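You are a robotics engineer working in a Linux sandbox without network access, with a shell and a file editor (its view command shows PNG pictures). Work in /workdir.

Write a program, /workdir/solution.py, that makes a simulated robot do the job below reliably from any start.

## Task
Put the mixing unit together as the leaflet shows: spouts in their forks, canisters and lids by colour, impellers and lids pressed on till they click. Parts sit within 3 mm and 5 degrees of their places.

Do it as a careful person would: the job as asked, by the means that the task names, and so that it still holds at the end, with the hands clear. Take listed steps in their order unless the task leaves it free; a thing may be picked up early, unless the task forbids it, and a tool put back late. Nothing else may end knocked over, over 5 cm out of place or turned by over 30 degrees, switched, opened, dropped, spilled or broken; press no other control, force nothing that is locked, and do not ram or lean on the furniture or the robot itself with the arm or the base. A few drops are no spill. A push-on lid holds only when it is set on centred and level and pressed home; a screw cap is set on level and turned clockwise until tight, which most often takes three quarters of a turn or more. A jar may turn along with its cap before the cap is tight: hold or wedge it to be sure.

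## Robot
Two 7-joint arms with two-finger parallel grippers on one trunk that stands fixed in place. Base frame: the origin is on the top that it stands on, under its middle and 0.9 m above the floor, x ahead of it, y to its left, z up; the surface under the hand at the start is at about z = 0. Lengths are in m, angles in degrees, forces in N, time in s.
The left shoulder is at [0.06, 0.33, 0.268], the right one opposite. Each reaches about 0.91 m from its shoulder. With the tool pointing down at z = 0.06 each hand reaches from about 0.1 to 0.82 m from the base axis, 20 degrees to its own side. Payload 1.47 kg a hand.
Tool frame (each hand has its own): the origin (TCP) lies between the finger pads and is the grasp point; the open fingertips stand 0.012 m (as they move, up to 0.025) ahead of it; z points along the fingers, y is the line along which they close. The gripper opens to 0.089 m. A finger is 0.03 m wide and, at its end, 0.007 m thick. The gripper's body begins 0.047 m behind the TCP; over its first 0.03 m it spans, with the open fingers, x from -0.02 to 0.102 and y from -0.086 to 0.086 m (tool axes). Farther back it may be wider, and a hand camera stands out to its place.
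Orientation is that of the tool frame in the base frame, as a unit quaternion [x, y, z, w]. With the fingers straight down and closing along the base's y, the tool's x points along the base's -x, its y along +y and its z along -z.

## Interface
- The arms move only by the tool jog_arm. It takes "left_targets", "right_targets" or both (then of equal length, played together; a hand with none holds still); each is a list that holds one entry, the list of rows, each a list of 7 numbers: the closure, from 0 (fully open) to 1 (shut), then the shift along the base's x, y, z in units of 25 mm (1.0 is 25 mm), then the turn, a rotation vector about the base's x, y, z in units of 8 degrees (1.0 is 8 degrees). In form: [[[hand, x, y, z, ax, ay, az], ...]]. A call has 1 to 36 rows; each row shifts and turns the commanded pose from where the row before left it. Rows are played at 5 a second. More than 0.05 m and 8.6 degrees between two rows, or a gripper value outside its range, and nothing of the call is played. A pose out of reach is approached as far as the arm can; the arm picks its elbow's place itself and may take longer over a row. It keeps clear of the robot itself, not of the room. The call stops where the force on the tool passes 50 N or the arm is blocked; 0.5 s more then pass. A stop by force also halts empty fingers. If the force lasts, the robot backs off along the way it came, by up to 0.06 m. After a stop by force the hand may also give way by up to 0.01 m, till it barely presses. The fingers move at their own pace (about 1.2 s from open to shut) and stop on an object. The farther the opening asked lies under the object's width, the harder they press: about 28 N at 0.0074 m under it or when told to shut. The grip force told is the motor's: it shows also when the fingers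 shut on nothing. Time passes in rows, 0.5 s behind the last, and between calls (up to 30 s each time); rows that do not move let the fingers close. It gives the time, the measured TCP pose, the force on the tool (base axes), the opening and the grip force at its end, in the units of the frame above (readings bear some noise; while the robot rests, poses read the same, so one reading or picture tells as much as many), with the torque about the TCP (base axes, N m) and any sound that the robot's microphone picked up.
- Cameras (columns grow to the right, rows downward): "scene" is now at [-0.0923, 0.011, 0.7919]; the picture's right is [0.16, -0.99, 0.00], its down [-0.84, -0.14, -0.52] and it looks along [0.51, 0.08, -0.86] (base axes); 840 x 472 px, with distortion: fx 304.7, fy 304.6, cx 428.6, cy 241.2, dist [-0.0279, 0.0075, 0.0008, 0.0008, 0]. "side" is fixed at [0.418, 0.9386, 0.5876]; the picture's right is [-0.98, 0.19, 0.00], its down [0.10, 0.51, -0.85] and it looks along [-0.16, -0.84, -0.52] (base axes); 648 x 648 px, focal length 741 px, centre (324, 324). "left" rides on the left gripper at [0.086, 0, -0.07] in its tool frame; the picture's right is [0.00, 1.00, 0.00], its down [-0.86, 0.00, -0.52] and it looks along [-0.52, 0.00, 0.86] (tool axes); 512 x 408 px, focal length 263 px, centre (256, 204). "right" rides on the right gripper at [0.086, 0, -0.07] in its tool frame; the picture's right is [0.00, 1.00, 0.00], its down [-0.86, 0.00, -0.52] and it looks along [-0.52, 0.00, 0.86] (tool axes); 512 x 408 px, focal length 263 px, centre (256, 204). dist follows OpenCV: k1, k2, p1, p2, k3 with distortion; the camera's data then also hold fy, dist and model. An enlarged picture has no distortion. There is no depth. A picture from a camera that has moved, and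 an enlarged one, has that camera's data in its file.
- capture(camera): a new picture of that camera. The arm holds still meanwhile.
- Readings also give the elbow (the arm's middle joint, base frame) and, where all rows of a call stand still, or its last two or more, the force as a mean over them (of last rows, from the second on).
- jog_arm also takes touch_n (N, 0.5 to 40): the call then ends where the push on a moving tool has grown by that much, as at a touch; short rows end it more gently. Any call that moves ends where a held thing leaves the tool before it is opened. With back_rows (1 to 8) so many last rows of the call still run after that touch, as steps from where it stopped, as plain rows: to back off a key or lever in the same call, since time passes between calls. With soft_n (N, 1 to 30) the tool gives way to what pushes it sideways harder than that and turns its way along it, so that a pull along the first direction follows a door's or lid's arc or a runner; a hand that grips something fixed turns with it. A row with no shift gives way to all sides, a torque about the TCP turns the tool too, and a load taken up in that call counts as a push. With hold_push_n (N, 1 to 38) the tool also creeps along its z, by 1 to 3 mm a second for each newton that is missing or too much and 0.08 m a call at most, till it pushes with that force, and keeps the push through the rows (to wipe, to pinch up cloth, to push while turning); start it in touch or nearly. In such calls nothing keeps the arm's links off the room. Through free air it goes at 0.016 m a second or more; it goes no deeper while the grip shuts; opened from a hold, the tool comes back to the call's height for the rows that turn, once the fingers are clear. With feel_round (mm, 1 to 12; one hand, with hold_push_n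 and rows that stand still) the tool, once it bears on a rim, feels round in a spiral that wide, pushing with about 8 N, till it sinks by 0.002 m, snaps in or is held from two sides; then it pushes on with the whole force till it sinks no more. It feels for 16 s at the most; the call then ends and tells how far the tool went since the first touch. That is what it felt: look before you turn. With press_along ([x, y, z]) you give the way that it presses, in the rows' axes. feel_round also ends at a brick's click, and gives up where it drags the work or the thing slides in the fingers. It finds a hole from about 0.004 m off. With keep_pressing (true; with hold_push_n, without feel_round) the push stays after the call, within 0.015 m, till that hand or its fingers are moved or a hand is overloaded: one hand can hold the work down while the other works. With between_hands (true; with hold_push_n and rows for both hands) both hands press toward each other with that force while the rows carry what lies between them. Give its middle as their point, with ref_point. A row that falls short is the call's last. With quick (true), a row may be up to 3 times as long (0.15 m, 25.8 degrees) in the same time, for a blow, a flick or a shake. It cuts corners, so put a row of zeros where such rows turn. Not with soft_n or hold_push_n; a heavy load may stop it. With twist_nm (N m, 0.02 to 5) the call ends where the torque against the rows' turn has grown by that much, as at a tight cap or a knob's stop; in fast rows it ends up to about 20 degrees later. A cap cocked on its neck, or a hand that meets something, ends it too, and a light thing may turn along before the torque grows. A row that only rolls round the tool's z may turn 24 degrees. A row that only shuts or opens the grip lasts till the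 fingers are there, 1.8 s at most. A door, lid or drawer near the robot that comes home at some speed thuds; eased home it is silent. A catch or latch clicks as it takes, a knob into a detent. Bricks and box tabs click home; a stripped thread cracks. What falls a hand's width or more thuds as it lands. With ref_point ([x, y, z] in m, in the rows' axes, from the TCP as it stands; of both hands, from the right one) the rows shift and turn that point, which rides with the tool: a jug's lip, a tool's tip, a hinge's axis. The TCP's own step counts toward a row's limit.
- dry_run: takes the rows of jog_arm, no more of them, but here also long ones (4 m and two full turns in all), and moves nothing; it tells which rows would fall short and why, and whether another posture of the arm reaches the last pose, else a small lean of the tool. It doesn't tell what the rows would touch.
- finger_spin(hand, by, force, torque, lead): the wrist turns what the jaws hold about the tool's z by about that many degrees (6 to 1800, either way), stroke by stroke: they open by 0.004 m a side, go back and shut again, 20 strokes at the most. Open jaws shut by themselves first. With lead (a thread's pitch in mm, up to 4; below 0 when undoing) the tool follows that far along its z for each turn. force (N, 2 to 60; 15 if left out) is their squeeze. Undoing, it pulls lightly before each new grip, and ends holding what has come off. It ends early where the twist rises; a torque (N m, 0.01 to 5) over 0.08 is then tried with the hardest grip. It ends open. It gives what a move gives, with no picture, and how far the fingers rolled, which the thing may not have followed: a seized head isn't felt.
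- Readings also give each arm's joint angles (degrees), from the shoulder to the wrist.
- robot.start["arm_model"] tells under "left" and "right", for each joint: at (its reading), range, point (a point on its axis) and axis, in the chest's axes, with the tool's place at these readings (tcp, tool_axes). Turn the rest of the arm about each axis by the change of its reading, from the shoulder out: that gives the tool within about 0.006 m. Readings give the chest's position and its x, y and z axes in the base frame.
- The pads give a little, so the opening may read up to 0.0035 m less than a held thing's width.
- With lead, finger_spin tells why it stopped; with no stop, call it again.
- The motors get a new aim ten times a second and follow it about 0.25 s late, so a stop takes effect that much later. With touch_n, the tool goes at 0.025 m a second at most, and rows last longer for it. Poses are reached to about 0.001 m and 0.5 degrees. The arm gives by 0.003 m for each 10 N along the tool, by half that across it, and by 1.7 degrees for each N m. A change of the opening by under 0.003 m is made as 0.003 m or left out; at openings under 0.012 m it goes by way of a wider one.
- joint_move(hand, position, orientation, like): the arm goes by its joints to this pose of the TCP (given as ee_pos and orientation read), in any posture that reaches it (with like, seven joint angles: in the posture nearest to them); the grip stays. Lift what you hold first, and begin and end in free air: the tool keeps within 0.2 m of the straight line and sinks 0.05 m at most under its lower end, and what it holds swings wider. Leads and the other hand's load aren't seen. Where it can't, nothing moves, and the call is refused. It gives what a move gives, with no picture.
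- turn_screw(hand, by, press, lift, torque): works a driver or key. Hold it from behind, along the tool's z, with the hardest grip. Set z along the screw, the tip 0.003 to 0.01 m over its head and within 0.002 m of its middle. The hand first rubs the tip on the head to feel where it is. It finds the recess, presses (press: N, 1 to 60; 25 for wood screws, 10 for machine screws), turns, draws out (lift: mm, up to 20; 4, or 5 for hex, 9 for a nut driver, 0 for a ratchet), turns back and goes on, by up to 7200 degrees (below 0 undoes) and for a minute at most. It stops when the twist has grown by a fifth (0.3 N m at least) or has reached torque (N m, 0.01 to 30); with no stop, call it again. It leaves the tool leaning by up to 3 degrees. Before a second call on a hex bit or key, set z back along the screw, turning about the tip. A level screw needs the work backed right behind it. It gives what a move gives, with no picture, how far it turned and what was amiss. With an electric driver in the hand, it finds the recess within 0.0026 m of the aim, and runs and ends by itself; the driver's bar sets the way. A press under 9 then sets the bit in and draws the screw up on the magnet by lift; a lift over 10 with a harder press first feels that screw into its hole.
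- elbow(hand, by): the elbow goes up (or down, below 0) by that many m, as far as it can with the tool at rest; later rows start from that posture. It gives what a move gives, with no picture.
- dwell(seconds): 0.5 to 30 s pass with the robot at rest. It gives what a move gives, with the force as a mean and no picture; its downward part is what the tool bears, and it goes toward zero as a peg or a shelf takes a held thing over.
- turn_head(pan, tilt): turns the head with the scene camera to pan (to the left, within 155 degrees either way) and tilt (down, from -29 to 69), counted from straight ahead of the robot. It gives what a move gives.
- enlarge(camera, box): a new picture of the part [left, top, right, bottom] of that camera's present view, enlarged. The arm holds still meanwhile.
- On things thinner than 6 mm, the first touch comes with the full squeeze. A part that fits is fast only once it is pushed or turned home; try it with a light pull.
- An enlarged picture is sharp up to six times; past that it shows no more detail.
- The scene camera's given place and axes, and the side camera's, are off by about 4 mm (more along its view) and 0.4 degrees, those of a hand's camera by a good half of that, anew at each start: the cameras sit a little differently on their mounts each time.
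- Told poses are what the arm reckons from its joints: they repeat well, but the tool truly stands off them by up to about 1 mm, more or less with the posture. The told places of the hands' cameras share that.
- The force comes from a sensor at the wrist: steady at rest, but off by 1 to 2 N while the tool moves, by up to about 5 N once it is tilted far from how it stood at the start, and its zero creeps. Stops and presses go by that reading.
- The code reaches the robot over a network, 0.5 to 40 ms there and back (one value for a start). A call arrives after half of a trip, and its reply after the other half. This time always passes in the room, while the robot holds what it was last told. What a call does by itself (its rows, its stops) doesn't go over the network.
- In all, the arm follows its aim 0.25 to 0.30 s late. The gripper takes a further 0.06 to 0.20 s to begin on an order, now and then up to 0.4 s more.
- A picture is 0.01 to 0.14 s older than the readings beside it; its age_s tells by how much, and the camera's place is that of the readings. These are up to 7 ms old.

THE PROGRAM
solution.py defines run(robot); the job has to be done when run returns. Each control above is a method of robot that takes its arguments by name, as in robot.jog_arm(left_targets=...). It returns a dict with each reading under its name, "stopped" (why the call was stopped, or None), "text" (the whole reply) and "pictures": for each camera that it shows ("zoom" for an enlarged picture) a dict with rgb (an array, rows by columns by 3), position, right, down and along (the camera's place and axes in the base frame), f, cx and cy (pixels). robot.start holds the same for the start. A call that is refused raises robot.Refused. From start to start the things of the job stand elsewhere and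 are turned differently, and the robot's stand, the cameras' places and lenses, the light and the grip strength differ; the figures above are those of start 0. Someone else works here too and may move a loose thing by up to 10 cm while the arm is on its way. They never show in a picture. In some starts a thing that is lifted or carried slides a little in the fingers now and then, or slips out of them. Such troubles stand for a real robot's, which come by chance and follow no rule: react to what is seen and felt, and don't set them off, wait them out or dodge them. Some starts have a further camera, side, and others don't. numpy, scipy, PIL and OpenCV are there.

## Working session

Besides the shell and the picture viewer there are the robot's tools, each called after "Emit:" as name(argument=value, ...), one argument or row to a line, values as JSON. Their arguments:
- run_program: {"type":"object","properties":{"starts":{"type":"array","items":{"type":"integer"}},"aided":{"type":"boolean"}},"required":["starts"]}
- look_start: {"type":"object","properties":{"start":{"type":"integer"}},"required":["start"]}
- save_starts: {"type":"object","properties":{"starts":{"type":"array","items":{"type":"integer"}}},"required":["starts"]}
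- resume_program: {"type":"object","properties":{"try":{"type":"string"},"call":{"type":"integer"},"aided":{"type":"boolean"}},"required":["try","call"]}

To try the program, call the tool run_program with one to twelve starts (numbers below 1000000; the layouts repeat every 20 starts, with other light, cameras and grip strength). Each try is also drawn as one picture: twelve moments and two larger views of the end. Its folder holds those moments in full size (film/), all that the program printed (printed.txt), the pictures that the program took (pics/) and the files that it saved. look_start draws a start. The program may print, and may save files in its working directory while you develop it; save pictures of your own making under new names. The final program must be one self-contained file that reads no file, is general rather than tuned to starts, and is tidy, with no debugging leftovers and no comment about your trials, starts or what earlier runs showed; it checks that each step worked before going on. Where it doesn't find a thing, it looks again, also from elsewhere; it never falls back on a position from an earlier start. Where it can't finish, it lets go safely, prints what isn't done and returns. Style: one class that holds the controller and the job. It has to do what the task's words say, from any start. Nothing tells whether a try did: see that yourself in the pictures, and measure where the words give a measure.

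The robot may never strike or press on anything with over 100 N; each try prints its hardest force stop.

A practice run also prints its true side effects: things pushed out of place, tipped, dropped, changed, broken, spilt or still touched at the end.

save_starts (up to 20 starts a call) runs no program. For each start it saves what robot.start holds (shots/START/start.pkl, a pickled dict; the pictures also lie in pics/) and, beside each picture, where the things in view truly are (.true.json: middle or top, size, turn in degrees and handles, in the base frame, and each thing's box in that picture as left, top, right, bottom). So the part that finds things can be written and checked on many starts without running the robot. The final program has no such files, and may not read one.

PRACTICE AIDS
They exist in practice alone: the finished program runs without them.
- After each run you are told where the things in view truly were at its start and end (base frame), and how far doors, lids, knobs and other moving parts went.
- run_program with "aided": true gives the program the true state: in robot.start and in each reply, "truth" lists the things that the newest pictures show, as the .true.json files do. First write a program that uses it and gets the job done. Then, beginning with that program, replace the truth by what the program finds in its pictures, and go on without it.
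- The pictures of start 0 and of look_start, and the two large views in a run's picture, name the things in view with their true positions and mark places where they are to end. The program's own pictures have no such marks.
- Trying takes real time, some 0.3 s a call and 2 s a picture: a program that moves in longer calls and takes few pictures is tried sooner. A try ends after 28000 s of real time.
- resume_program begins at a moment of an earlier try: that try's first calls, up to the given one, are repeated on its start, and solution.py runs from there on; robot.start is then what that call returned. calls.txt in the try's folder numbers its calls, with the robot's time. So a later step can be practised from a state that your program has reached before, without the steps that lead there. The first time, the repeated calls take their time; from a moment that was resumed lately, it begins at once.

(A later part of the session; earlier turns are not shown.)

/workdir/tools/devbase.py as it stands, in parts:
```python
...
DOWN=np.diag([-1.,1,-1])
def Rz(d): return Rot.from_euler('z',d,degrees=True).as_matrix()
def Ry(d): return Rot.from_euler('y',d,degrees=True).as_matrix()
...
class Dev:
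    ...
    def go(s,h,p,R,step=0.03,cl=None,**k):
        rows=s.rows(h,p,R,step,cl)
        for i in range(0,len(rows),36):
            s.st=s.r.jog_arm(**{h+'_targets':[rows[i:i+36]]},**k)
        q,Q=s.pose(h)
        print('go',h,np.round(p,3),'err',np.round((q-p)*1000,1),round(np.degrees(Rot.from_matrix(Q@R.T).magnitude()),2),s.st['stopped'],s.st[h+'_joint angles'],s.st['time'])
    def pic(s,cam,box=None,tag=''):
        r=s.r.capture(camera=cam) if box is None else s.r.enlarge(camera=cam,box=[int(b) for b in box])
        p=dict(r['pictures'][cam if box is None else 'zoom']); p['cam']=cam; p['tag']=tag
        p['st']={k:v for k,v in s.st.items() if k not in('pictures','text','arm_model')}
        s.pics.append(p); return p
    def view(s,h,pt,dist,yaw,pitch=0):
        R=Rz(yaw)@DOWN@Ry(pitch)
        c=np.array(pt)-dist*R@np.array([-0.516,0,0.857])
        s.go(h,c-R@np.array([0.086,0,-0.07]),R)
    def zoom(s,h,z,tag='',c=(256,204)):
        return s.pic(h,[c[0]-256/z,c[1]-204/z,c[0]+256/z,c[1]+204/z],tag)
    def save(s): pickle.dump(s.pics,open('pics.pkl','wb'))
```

```bash
cd /workdir; ls runs; cat runs/003*/printed.txt | cut -c1-700
```

```text
002_start0
003_start5
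go right [ 0.3  -0.35  0.33] err [ 0.1 -0.7 -0.7] 0.26 None [59.8, -64.8, -32.7, 135.7, -30.2, 102.9, -143.0] 2.0
go left [0.224 0.137 0.221] err [-0.8 -0.2 -0.1] 0.35 None [68.6, -47.4, -15.6, 155.0, -12.0, 71.4, -148.4] 4.2
3.9050068855285645
go left [0.217 0.11  0.221] err [ 0.1 -0.6  0.5] 0.38 None [63.3, -41.0, -7.4, 152.4, -5.3, 68.7, -120.2] 5.6
go left [0.197 0.16  0.196] err [-0.1  1.  -0.3] 0.36 None [60.6, -55.2, -8.7, 163.5, -7.3, 71.2, -122.1] 6.8
go left [0.111 0.16  0.197] err [0.4 0.3 0.4] 0.34 None [69.1, -67.1, 3.6, 167.5, 3.1, 79.6, -110.2] 8.0
go left [0.323 0.16  0.209] err [ 0.6 -0.5 -0.2] 0.43 None [58.1, -32.4, -22.9, 147.4, -13.0, 63.6, -135.8] 10.2
11.533653020858765
go left [0.232 0.072 0.221] err [-0.4 -0.2  0.5] 0.63 None [56.3, -31.3, 0.1, 146.6, 0.0, 65.1, -78.3] 12.0
go left [0.208 0.133 0.196] err [-0.8  0.6 -0.9] 0.56 None [56.1, -46.8, -2.7, 160.3, -2.3, 66.0, -80.0] 13.2
go left [0.131 0.111 0.197] err [0.2 0.7 0.1] 0.31 None [63.5, -50.9, 7.3, 161.5, 6.2, 69.6, -68.9] 14.3
go left [0.325 0.155 0.209] err [ 1.1 -0.4  0.1] 0.34 None [49.9, -29.8, -15.0, 146.9, -8.4, 62.5, -94.4] 16.5
21.93507981300354
go left [0.27  0.057 0.221] err [-1.1 -0.2  0.6] 0.4 None [48.0, -24.4, 4.3, 141.7, 1.9, 62.4, -38.8] 18.3
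go left [0.235 0.122 0.196] err [-0.4  0.1 -0.8] 0.23 None [47.4, -39.2, 2.2, 156.2, 1.7, 63.1, -41.8] 19.5
go left [0.18  0.091 0.197] err [ 0.3 -0.2  0.3] 0.23 None [52.5, -40.9, 9.8, 156.3, 7.0, 64.5, -33.1] 20.7
go left [0.33  0.153 0.209] err [1.6 0.1 0.4] 0.44 None [40.7, -28.1, -6.9, 146.3, -3.8, 61.5, -53.2] 22.4
30.380303621292114
go left [0.308 0.072 0.221] err [-1.4 -0.4 -0.7] 0.16 None [37.1, -21.5, 8.5, 139.3, 3.4, 62.2, -1.7] 24.2
33.271445751190186
go left [0.323 0.11  0.221] err [-0.  -0.3 -0.2] 0.38 None [29.1, -24.9, 9.7, 141.8, 4.8, 62.6, 35.6] 26.0
35.30447721481323
go left [0.308 0.148 0.221] err [-0.3  0.6 -0.4] 0.26 None [19.4, -33.6, 14.9, 147.5, 8.9, 65.3, 73.3] 27.8
37.402743101119995
dict_keys(['stopped', 'text', 'taken', 'pictures']) taken
go left [0.308 0.072 0.221] err [-0.2 -0.3 -0.4] 0.54 None [37.9, -21.3, 7.8, 139.0, 2.8, 62.3, -1.4] 30.9
go left [0.232 0.072 0.221] err [ 0.3 -0.2  0. ] 0.36 None [59.1, -31.6, -2.7, 147.0, -1.2, 64.5, -77.6] 33.9
go left [0.217 0.11  0.221] err [-1.   0.1 -0.2] 0.4 None [67.5, -42.2, -10.9, 153.0, -7.9, 68.6, -117.6] 35.7
go left [0.287 0.37  0.201] err [ 0.   0.1 -0.3] 0.26 None [41.9, -68.2, -40.4, 158.1, -37.0, 85.2, -151.9] 38.3
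go left [0.302 0.332 0.201] err [ 0.4 -0.5 -0.5] 0.54 None [37.3, -55.1, -31.7, 157.7, -26.5, 75.0, -109.8] 40.1
go left [0.34  0.317 0.201] err [-0.5  0.4  0.3] 0.5 None [30.0, -41.4, -24.1, 153.7, -17.7, 66.1, -71.1] 41.9
go left [0.378 0.332 0.201] err [ 1.  -0.5  0.1] 0.21 None [22.3, -30.3, -20.7, 147.7, -11.6, 61.6, -35.4] 43.6
go left [0.393 0.37  0.201] err [-0.5  0.2 -0.7] 0.2 None [11.0, -25.9, -16.7, 145.4, -8.2, 59.7, 0.2] 45.4
go left [0.248 0.36  0.181] err [-0.6  0.8 -0.7] 0.26 None [4.7, -64.3, -12.7, 168.8, -11.8, 75.0, 2.1] 47.2
go left [0.233 0.322 0.181] err [-0.3 -0.3  1. ] 0.29 None [20.6, -71.2, -15.1, 170.2, -14.7, 80.5, -27.0] 49.0
go left [0.35 0.4  0.3 ] err [ 1.   0.1 -0.3] 0.24 None [38.9, -47.2, -36.1, 135.0, -25.8, 86.7, -75.8] 51.0
go right [ 0.167 -0.08   0.191] err [-1.3  0.5 -0.1] 0.11 None [76.9, -39.4, -8.9, 156.6, -6.5, 62.7, -107.0] 54.1
go right [ 0.24  -0.075  0.191] err [ 1.2 -0.5 -0.2] 0.26 None [73.0, -30.4, -17.2, 150.2, -9.9, 59.6, -116.9] 55.4
go right [ 0.222 -0.247  0.159] err [-0.8  0.4  0.3] 0.16 None [53.0, -70.1, -25.0, 172.1, -23.9, 77.4, -130.5] 57.4
go right [ 0.327 -0.075  0.176] err [ 1.4 -0.4  0.1] 0.26 None [74.4, -17.7, -29.7, 141.6, -10.6, 54.7, -127.8] 59.4
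go right [ 0.332 -0.25   0.134] err [-2.  -0.8  0.2] 0.43 None [54.9, -38.7, -40.2, 160.4, -29.7, 54.5, -140.5] 61.2
go right [ 0.182 -0.042  0.191] err [ 0.2  1.  -0.3] 0.49 None [67.7, -28.6, -0.9, 149.9, -0.1, 58.9, -68.1] 63.7
go right [ 0.255 -0.037  0.191] err [ 1.7 -0.7  0.3] 0.12 None [63.3, -20.5, -6.9, 143.5, -3.0, 57.0, -76.5] 64.8
go right [ 0.235 -0.217  0.159] err [-1.2  0.2 -0.2] 0.26 None [50.0, -58.0, -16.9, 169.8, -15.5, 67.6, -88.3] 67.0
go right [ 0.342 -0.037  0.176] err [0.4 0.8 0.2] 0.12 None [62.8, -8.5, -16.3, 134.7, -3.0, 53.5, -86.5] 69.4
go right [ 0.341 -0.231  0.134] err [-0.1 -0.6 -0.7] 0.26 None [47.7, -30.1, -29.5, 158.5, -18.5, 49.6, -101.2] 71.4
go right [ 0.22  -0.027  0.191] err [-1.2  0.7  0.4] 0.23 None [56.5, -22.5, 5.6, 145.2, 2.4, 57.2, -29.5] 73.8
go right [ 0.293 -0.022  0.191] err [ 1.4 -0.8  0.2] 0.3 None [52.2, -13.2, 0.4, 137.1, 0.4, 56.4, -37.8] 75.0
go right [ 0.265 -0.204  0.159] err [-1.2  0.2 -0.5] 0.27 None [42.8, -45.8, -11.4, 165.3, -9.2, 60.5, -50.7] 77.0
go right [ 0.38  -0.022  0.176] err [0.7 1.2 1. ] 0.23 None [50.6, -1.0, -6.5, 126.8, -0.3, 54.3, -45.8] 79.2
go right [ 0.36  -0.222  0.134] err [-0.9 -0.9 -0.9] 0.23 None [39.5, -23.2, -20.4, 155.3, -10.9, 47.0, -62.0] 81.2
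go right [ 0.258 -0.042  0.191] err [-0.  -0.5 -0.3] 0.42 None [45.1, -21.4, 9.9, 144.2, 4.1, 57.1, 7.4] 83.5
go right [ 0.331 -0.037  0.191] err [ 0.5 -0.6 -0.2] 0.41 None [41.0, -11.2, 5.8, 135.2, 1.8, 55.8, 0.8] 84.7
go right [ 0.295 -0.217  0.159] err [-0.3  0.4 -0. ] 0.27 None [33.1, -39.5, -7.3, 162.3, -5.5, 56.9, -14.5] 86.7
110.61966609954834
{'stopped': None, 'text': 'right hand would fall short: row 1, 2, 3 (row 1: joint 2, 4 at its end (1 is at the shoulder); short by 0.015 m and 0.0 degrees; no clear posture reaches the last pose from here)', 'right hand would fall short': 'row 1, 2, 3 (row 1: joint 2, 4 at its end (1 is at the shoulder); short by 0.015 m and 0.0 degrees; no clear posture reaches the last pose from here)', 'pictures': {}}
```

```bash
cd /workdir; ls runs/003_start5; cat > tools/pm.py <<'E'
import sys, cv2, numpy as np, pickle
def mont(ims,cols,out,sc=1,labs=None):
    ims=[cv2.resize(np.ascontiguousarray(i[...,::-1]),None,fx=sc,fy=sc,interpolation=cv2.INTER_AREA if sc<1 else cv2.INTER_CUBIC) for i in ims]
    h=max(i.shape[0] for i in ims); w=max(i.shape[1] for i in ims); rows=(len(ims)+cols-1)//cols
    M=np.zeros((rows*h,cols*w,3),np.uint8)
    for k,i in enumerate(ims):
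        if labs: cv2.putText(i,str(labs[k]),(2,14),0,0.5,(0,0,0),3);cv2.putText(i,str(labs[k]),(2,14),0,0.5,(255,255,255),1)
        M[k//cols*h:k//cols*h+i.shape[0],k%cols*w:k%cols*w+i.shape[1]]=i
    cv2.imwrite(out,M)
if __name__=='__main__':
    P=pickle.load(open(sys.argv[1],'rb')); out=sys.argv[2]; cols=int(sys.argv[3]); sc=float(sys.argv[4]); sel=sys.argv[5:]
    I=[i for s in sel for i,p in enumerate(P) if p['tag']==s or str(i)==s or s=='all']
    mont([P[i]['rgb'] for i in I],cols,out,sc,[f"{i} {P[i]['tag']}" for i in I])
E
python3 tools/pm.py runs/003_start5/pics.pkl tmp/a.png 4 1 ch shaft pan bay;python3 tools/pm.py runs/003_start5/pics.pkl tmp/b.png 4 0.8 cham fun imp cov lid; python3 tools/pm.py runs/003_start5/pics.pkl tmp/c.png 3 1 can
```

```text
calls.txt
film
film.png
pics
pics.pkl
printed.txt
solution.py
```

View /workdir/tmp/a.png

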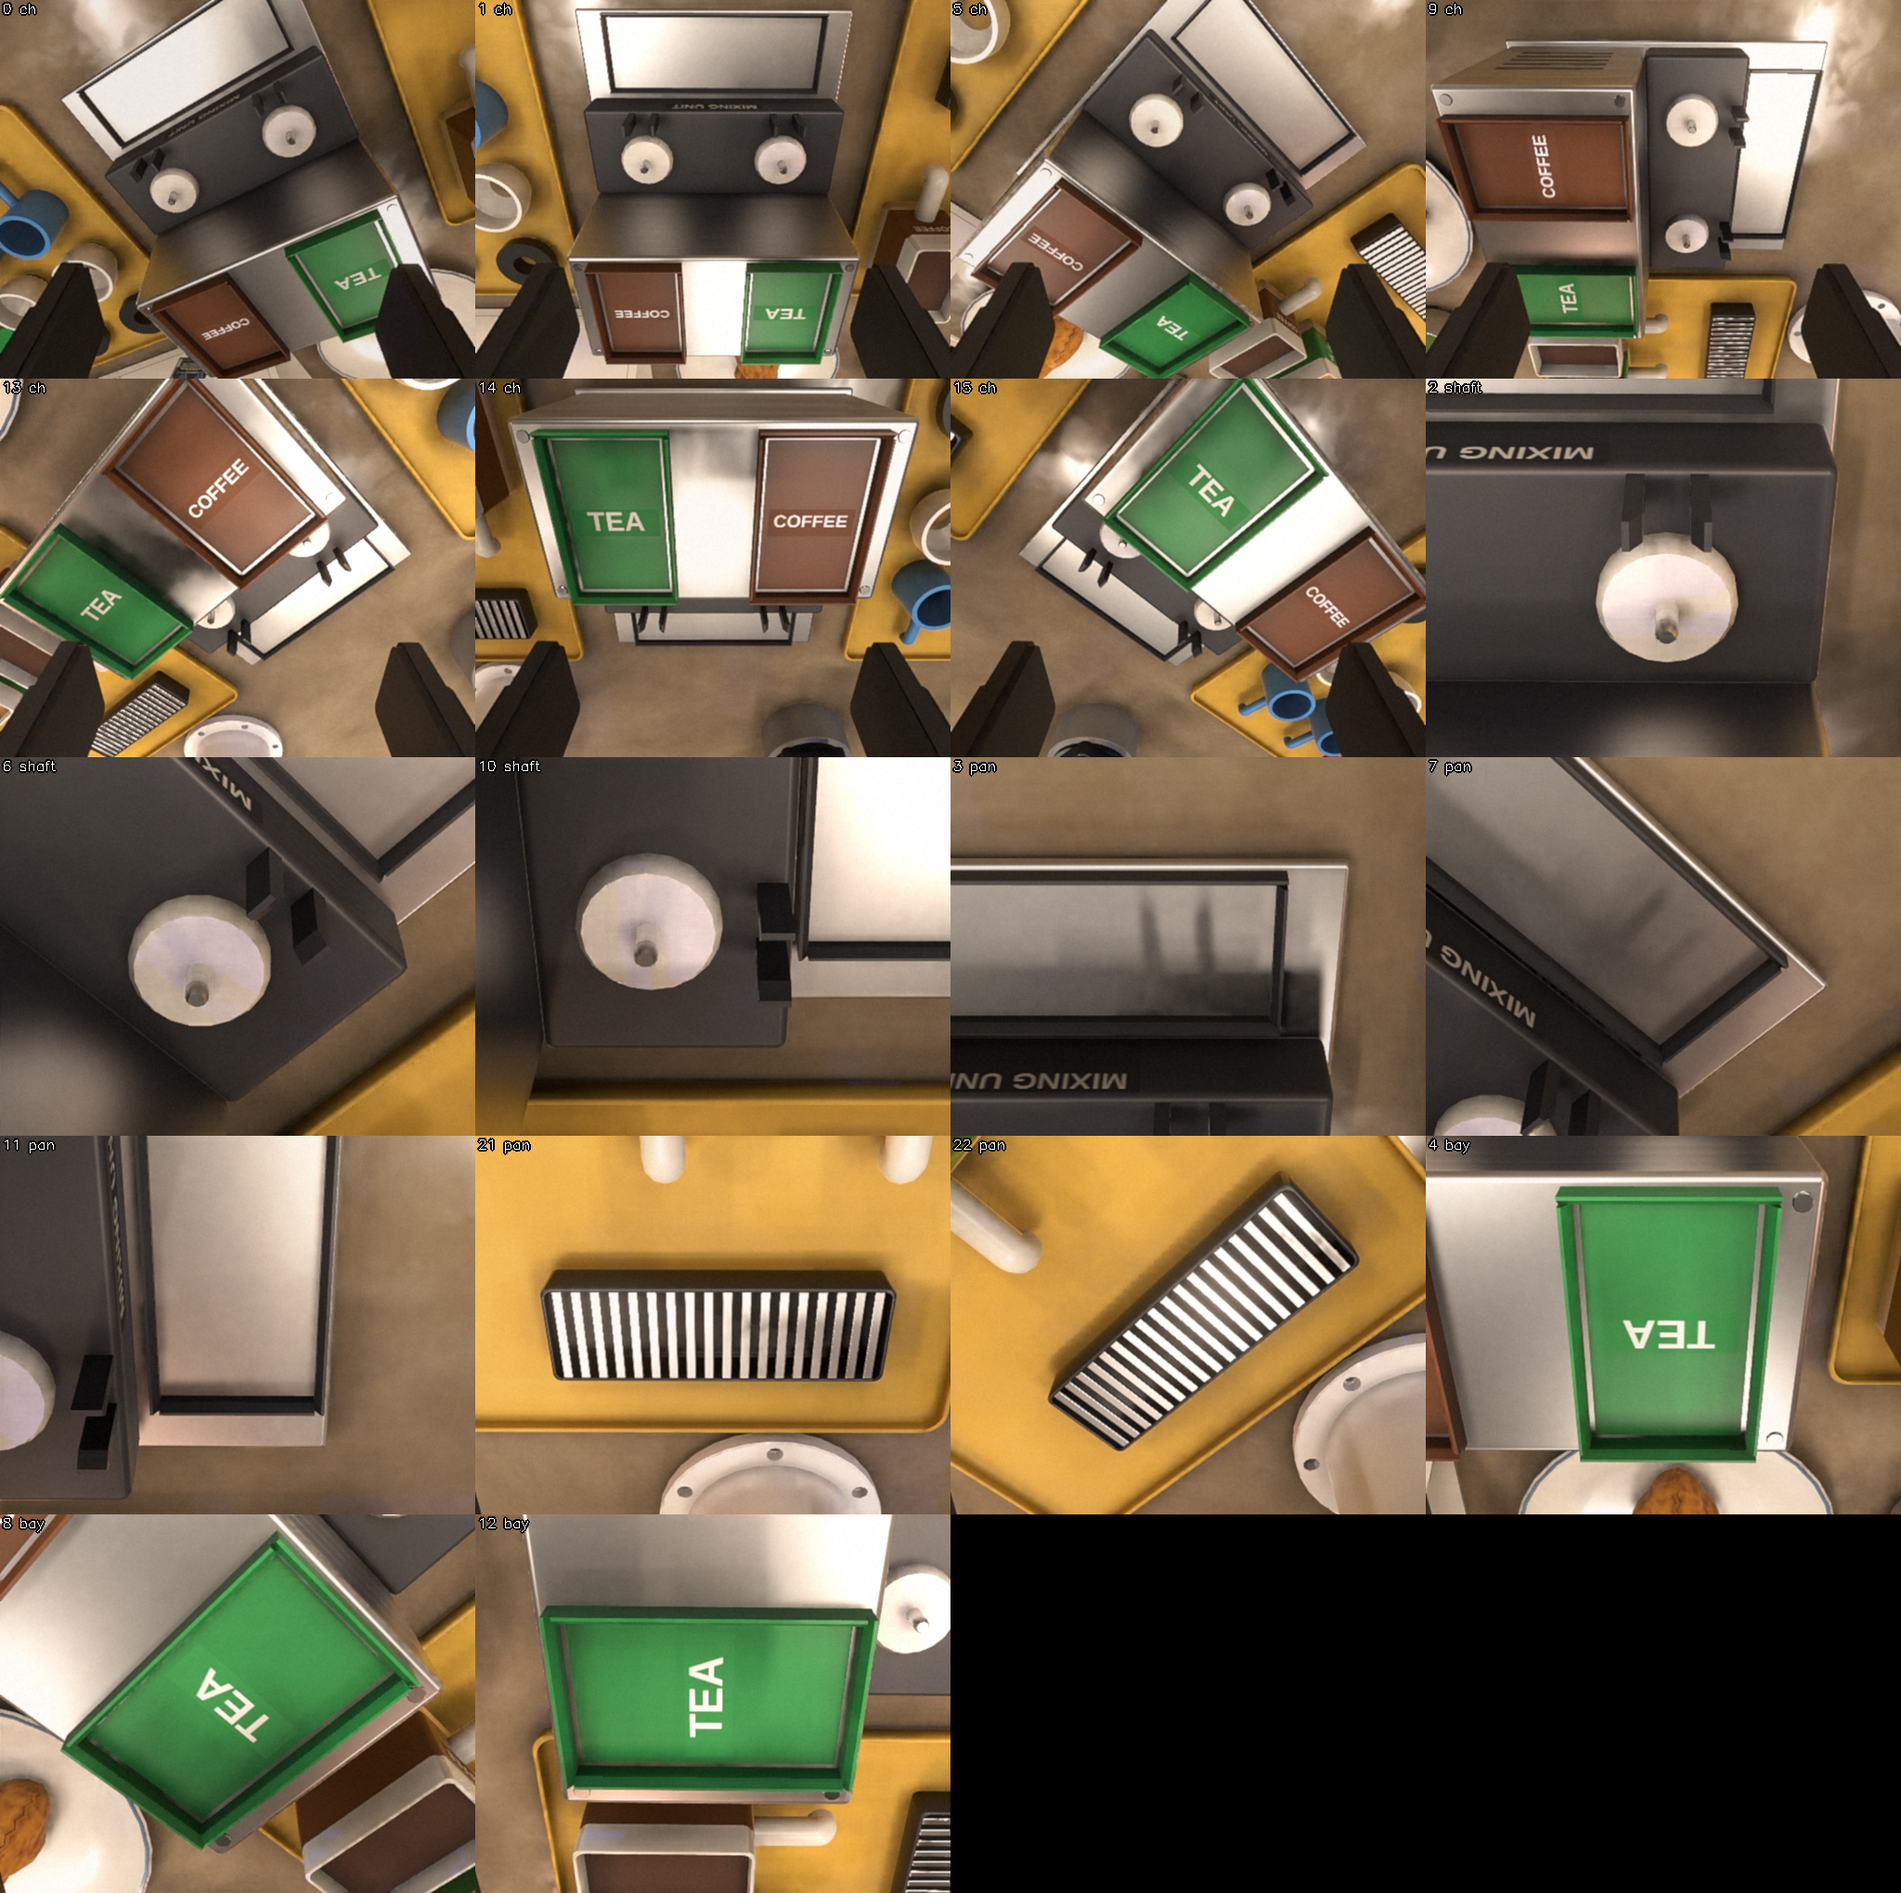

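View /workdir/tmp/b.png

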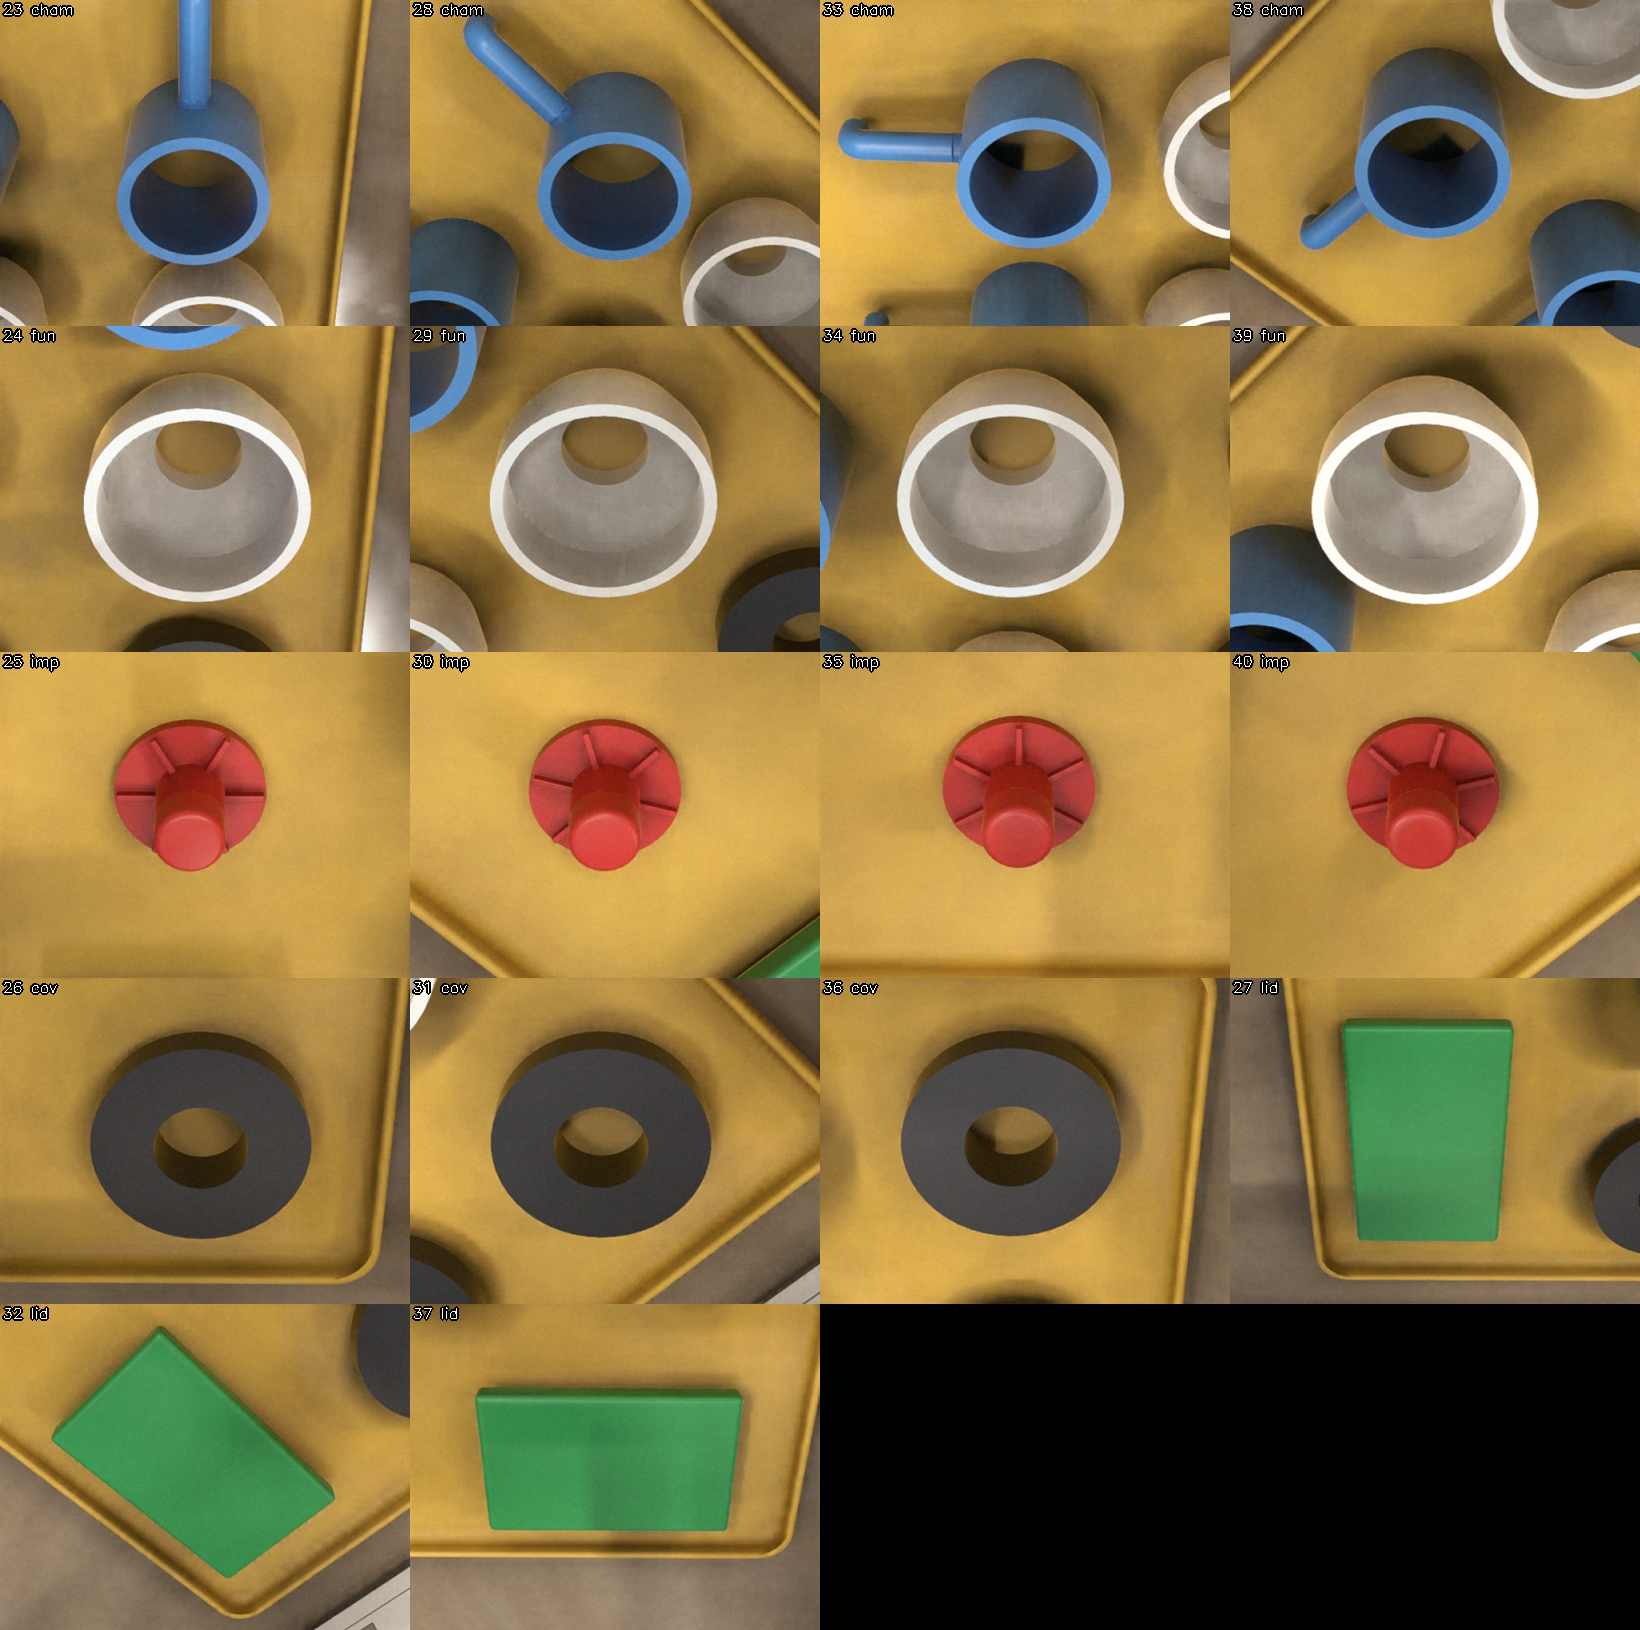

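View /workdir/tmp/c.png

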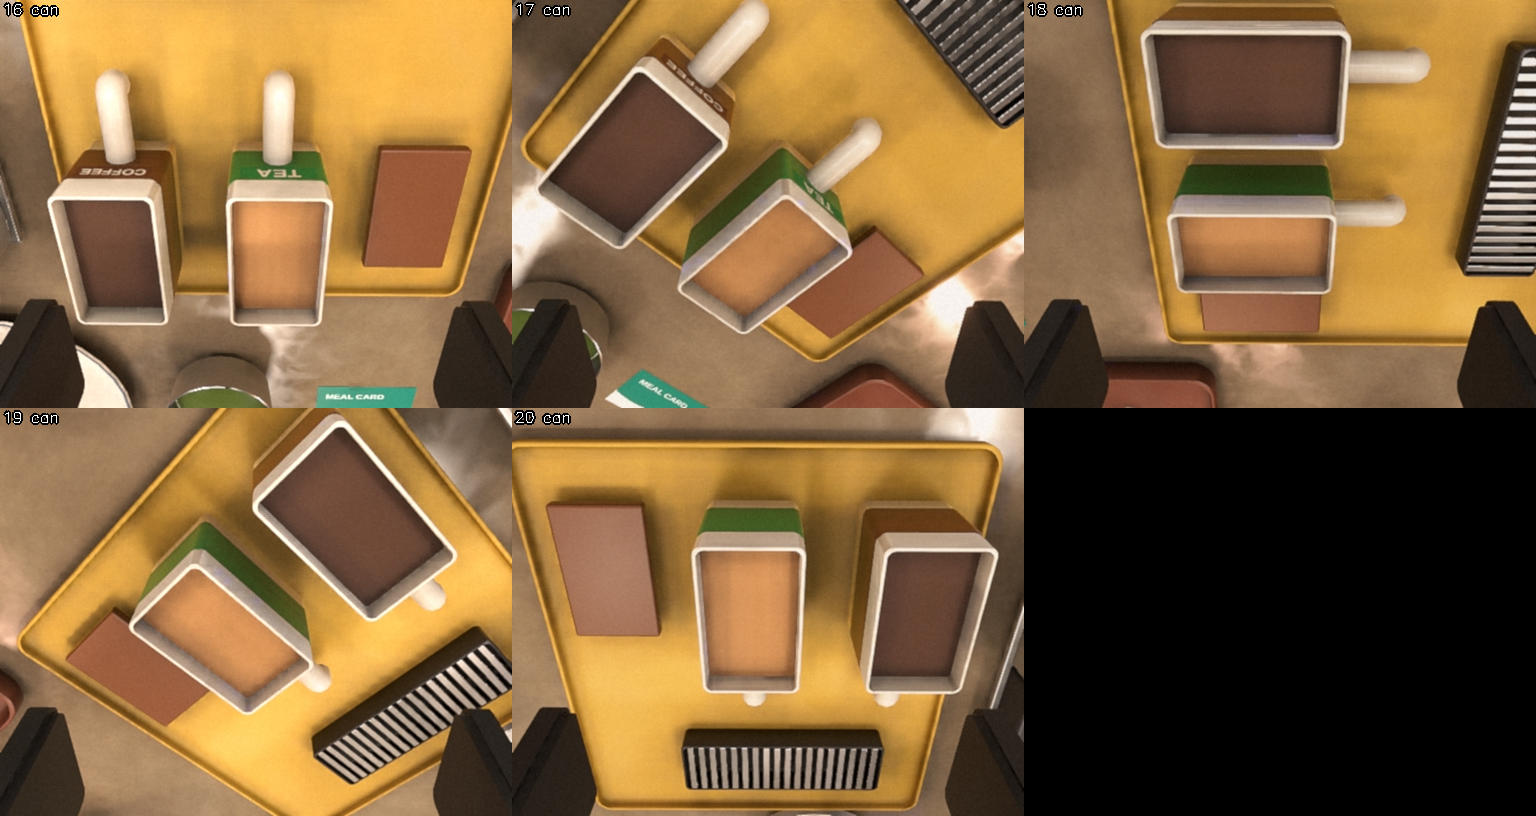

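```bash
cd /workdir; cat tools/devbase.py > solution.py; cat >> solution.py <<'E'
def run(robot):
    d=Dev(robot)
    def J(h,rows,**k):
        d.st=robot.jog_arm(**{h+'_targets':[rows]},**k); s=d.st
        print('  ',s['time'],s[h+'_ee_pos'],s[h+'_orientation'],s[h+'_wrist_force'],s[h+'_finger_gap'],s[h+'_finger_force'],s['stopped'],[ (k,s[k]) for k in s if k not in K])
    try:
        d.go('right',[0.3,-0.37,0.2],Rz(-90)@DOWN); K=set(d.st)
        d.go('right',[0.3,-0.37,0.05],Rz(-90)@DOWN)
        print('zero'); J('right',[[0]*7]);J('right',[[0]*7]*5)
        for sg in (1,-1):
            print('steps x .2mm',sg)
            for i in range(6): J('right',[[0,sg*0.2/25,0,0,0,0,0]])
        for sg in (1,-1):
            print('steps y .5mm',sg)
            for i in range(4): J('right',[[0,0,sg*0.5/25,0,0,0,0]])
        print('10mm'); 
        for sg in (1,-1,1,-1): J('right',[[0,sg*0.4,0,0,0,0,0]])
        for cl in (0,0.15,0.3,0.45,0.65,0.85):
            print('touch',cl); J('right',[[cl,0,0,0,0,0,0]]); J('right',[[cl,0,0,-0.06,0,0,0]]*30,touch_n=3); J('right',[[cl,0,0,0,0,0,0]]); J('right',[[cl,0,0,0.8,0,0,0]])
        d.go('right',[0.3,-0.37,0.3],Rz(-90)@DOWN,cl=0)
        H=[0.3,-0.1,0.3]
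        d.go('left',[0.35,0.25,0.35],DOWN)
        d.go('right',H,Rz(-90)@DOWN)
        def look(h,pt,dist,yaw,pitch):
            R=Rz(yaw)@DOWN@Ry(pitch); c=np.array(pt)-dist*R@np.array([-0.516,0,0.857])
            d.st=robot.joint_move(hand=h,position=(c-R@np.array([0.086,0,-0.07])).tolist(),orientation=Rot.from_matrix(R).as_quat().tolist()); print(d.st[h+'_joint angles'],d.st['time'])
        look('left',[0.3,-0.1,0.36],0.36,-90,-59)
        for cl in (0,0.2,0.37,0.65,0.85):
            J('right',[[cl,0,0,0,0,0,0]]); d.zoom('left',2,'grip'); d.pic('right',None,'fing')
        d.pic('left',None,'arm'); d.pic('side',None,'arm')
        d.go('right',H,DOWN,cl=0); d.zoom('left',2,'grip'); d.pic('left',None,'arm'); d.pic('side',None,'arm')
        d.go('right',H,Rz(60)@DOWN,cl=0); d.zoom('left',2,'grip')
        d.go('right',H,DOWN,cl=0)
        d.view('left',[0.3,-0.1,0.28],0.25,-90,-59)
        for name,p,z,yaw,cl in (('imp',[0.265,-0.247],0.036,0,0.55),('cham',[0.2245,-0.08],0.045,0,0.2),('fun',[0.293,-0.075],0.045,-45,0.15),('cov',[0.38,-0.075],0.030,-45,0.15),('lid',[0.36,-0.25],0.030,0,0.15)):
            R=Rz(yaw)@DOWN
            d.go('right',[*p,0.12],R,cl=cl); d.go('right',[*p,z],R,step=0.015)
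            d.zoom('right',1.6,name+'0',(256,270))
            J('right',[[1,0,0,0,0,0,0]]); d.go('right',[*p,0.12],R,cl=1); d.go('right',H,DOWN)
            d.zoom('right',1.6,name+'1',(256,270))
            d.zoom('left',4,name)
            d.view('left',[0.3,-0.1,0.28],0.2,-90,-85); d.zoom('left',3,name); d.view('left',[0.3,-0.1,0.28],0.25,-90,-59)
            d.go('right',[*p,0.12],R); d.go('right',[*p,z+0.005],R); J('right',[[1,0,0,-0.04,0,0,0]]*10,touch_n=3)
            J('right',[[cl,0,0,0,0,0,0]]);d.go('right',[*p,0.12],R,cl=cl)
        d.view('left',[0.235,0.06,0.06],0.27,-90,-35); d.zoom('left',4,'chs')
        d.pic('side',[200,250,520,480],'side')
    finally: d.save()
E
```

```text
(no output)
```

Emit:
run_program(
  starts=[5],
)

```text
start 5: the program ran to its end; ended at 189 s after 164 calls; force stops 0; side effects: none; picture: runs/004_start5/film.png
truly, at the start (base frame, m): mixer chassis middle [0.27, 0.11, 0.063], turned -90.0 degrees; mixer drip pan middle [0.195, 0.36, 0.014], turned -90.0 degrees; blue whipper chamber middle [0.204, -0.08, 0.025], turned -90.0 degrees; white mixer funnel middle [0.293, -0.075, 0.023], turned -90.0 degrees; black steam cover middle [0.38, -0.075, 0.012], turned -90.0 degrees; green tea canister middle [0.33, 0.38, 0.039], turned -90.0 degrees; blue whipper chamber middle [0.204, -0.165, 0.025], turned -90.0 degrees; white mixer funnel middle [0.293, -0.162, 0.023], turned -90.0 degrees; black steam cover middle [0.38, -0.162, 0.012], turned -90.0 degrees; brown coffee canister middle [0.331, 0.293, 0.039], turned -90.0 degrees; red impeller middle [0.174, -0.254, 0.015], turned -145.0 degrees; green canister lid middle [0.36, -0.25, 0.012], turned -90.0 degrees; red impeller middle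 [0.265, -0.247, 0.015], turned -90.0 degrees; brown canister lid middle [0.355, 0.467, 0.012], turned -90.0 degrees; mixing unit leaflet middle [0.555, -0.18, 0.133], turned -90.0 degrees; samosa middle [0.52, 0.165, 0.032], turned 90.0 degrees
truly, at the end (base frame, m): mixer chassis middle [0.218, 0.096, 0.063], turned -91.0 degrees; mixer drip pan middle [0.195, 0.36, 0.014], turned -90.0 degrees; blue whipper chamber middle [0.204, -0.08, 0.025], turned -90.0 degrees; white mixer funnel middle [0.293, -0.075, 0.023], turned -90.0 degrees; black steam cover middle [0.381, -0.075, 0.012], turned -90.0 degrees; green tea canister middle [0.33, 0.38, 0.039], turned -90.0 degrees; blue whipper chamber middle [0.204, -0.165, 0.025], turned -90.0 degrees; white mixer funnel middle [0.293, -0.162, 0.023], turned -90.0 degrees; black steam cover middle [0.38, -0.162, 0.012], turned -90.0 degrees; brown coffee canister middle [0.331, 0.293, 0.039], turned -90.0 degrees; red impeller middle [0.174, -0.254, 0.015], turned -145.0 degrees; green canister lid middle [0.361, -0.25, 0.012], turned -90.0 degrees; red impeller middle [0.265, -0.248, 0.015], turned -89.0 degrees; brown canister lid middle [0.355, 0.467, 0.012], turned -90.0 degrees; yellow draining tray middle [0.28, -0.16, 0.006], turned -90.0 degrees; mixing unit leaflet middle [0.555, -0.18, 0.133], turned -90.0 degrees
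orce on the tool changed by as much as was asked; the commanded pose now lies on the row's line, as far along as the tool got [('stopped in row 8 (right hand)', "the force on the tool changed by as much as was asked; the commanded pose now lies on the row's line, as far along as the tool got")]
   165.6 [0.3804, -0.074, 0.0305] [0.383, 0.924, -0.002, 0.001] [0.0, 0.0, 0.1] 0.0752 0.2 None [('left_mean force', [0.4, -1.43, -1.85]), ('right_mean force', [-0.09, 0.15, 0.18])]
go right [ 0.38  -0.075  0.12 ] err [ 0.3 -0.1  0.4] 0.26 None [78.6, -2.8, -40.0, 138.7, -2.8, 43.4, -94.3] 166.8
go right [ 0.36 -0.25  0.12] err [-0.7  0.  -0.8] 0.43 None [62.1, -31.2, -49.1, 156.2, -30.5, 49.8, -141.8] 168.5
go right [ 0.36 -0.25  0.03] err [-0.4  0.1 -0.2] 0.49 None [76.1, -8.2, -65.2, 160.9, -19.8, 23.8, -150.5] 170.3
   172.4 [0.3596, -0.2496, 0.03] [0.0, 1.0, -0.004, 0.001] [0.0, 0.2, 0.2] 0.054 27.8 None [('left_mean force', [0.36, -1.39, -1.9]), ('right_mean force', [0.0, 0.14, 0.28])]
go right [ 0.36 -0.25  0.12] err [ 0.2 -0.3  0.4] 0.16 None [62.7, -31.8, -49.6, 156.1, -31.4, 50.2, -140.9] 173.8
go right [ 0.3 -0.1  0.3] err [-0.6 -0.3  0. ] 0.23 None [74.2, -32.0, -23.8, 131.6, -12.4, 78.5, -123.8] 176.3
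go left [0.3   0.003 0.272] err [-0.4 -0.2 -0.2] 0.33 None [-6.9, -29.2, 29.6, 164.3, 110.2, 83.3, 43.4] 177.8
go left [0.3   0.046 0.317] err [ 0.6  0.5 -0.1] 0.48 None [-11.3, -48.8, 25.1, 154.7, 79.6, 81.3, 75.0] 179.1
go right [ 0.36 -0.25  0.12] err [ 0.1  0.6 -0.6] 0.16 None [61.9, -31.0, -48.8, 156.2, -30.5, 49.5, -141.5] 181.5
go right [ 0.36  -0.25   0.035] err [ 0.3 -0.6  0.3] 0.2 None [75.5, -10.9, -65.8, 160.7, -23.3, 25.6, -148.6] 182.7
   184.8 [0.3606, -0.25, 0.0302] [0.0, 1.0, 0.001, 0.001] [0.2, -0.1, 0.6] 0.054 27.7 stopped in row 8 (right hand): the force on the tool changed by as much as was asked; the commanded pose now lies on the row's line, as far along as the tool got [('stopped in row 8 (right hand)', "the force on the tool changed by as much as was asked; the commanded pose now lies on the row's line, as far along as the tool got")]
   185.9 [0.3605, -0.25, 0.0301] [0.001, 1.0, 0.001, 0.001] [0.0, 0.0, 0.0] 0.076 0.1 None [('left_mean force', [0.28, -1.48, -1.86]), ('right_mean force', [-0.02, 0.09, 0.21])]
go right [ 0.36 -0.25  0.12] err [ 0.  -0.2  0.2] 0.26 None [62.6, -31.5, -49.5, 156.0, -31.0, 50.2, -141.2] 187.1
go left [0.235 0.196 0.162] err [ 0.1  1.  -0.2] 0.33 None [-17.4, -67.3, 18.6, 176.7, 52.0, 82.9, 66.0] 189.3
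```

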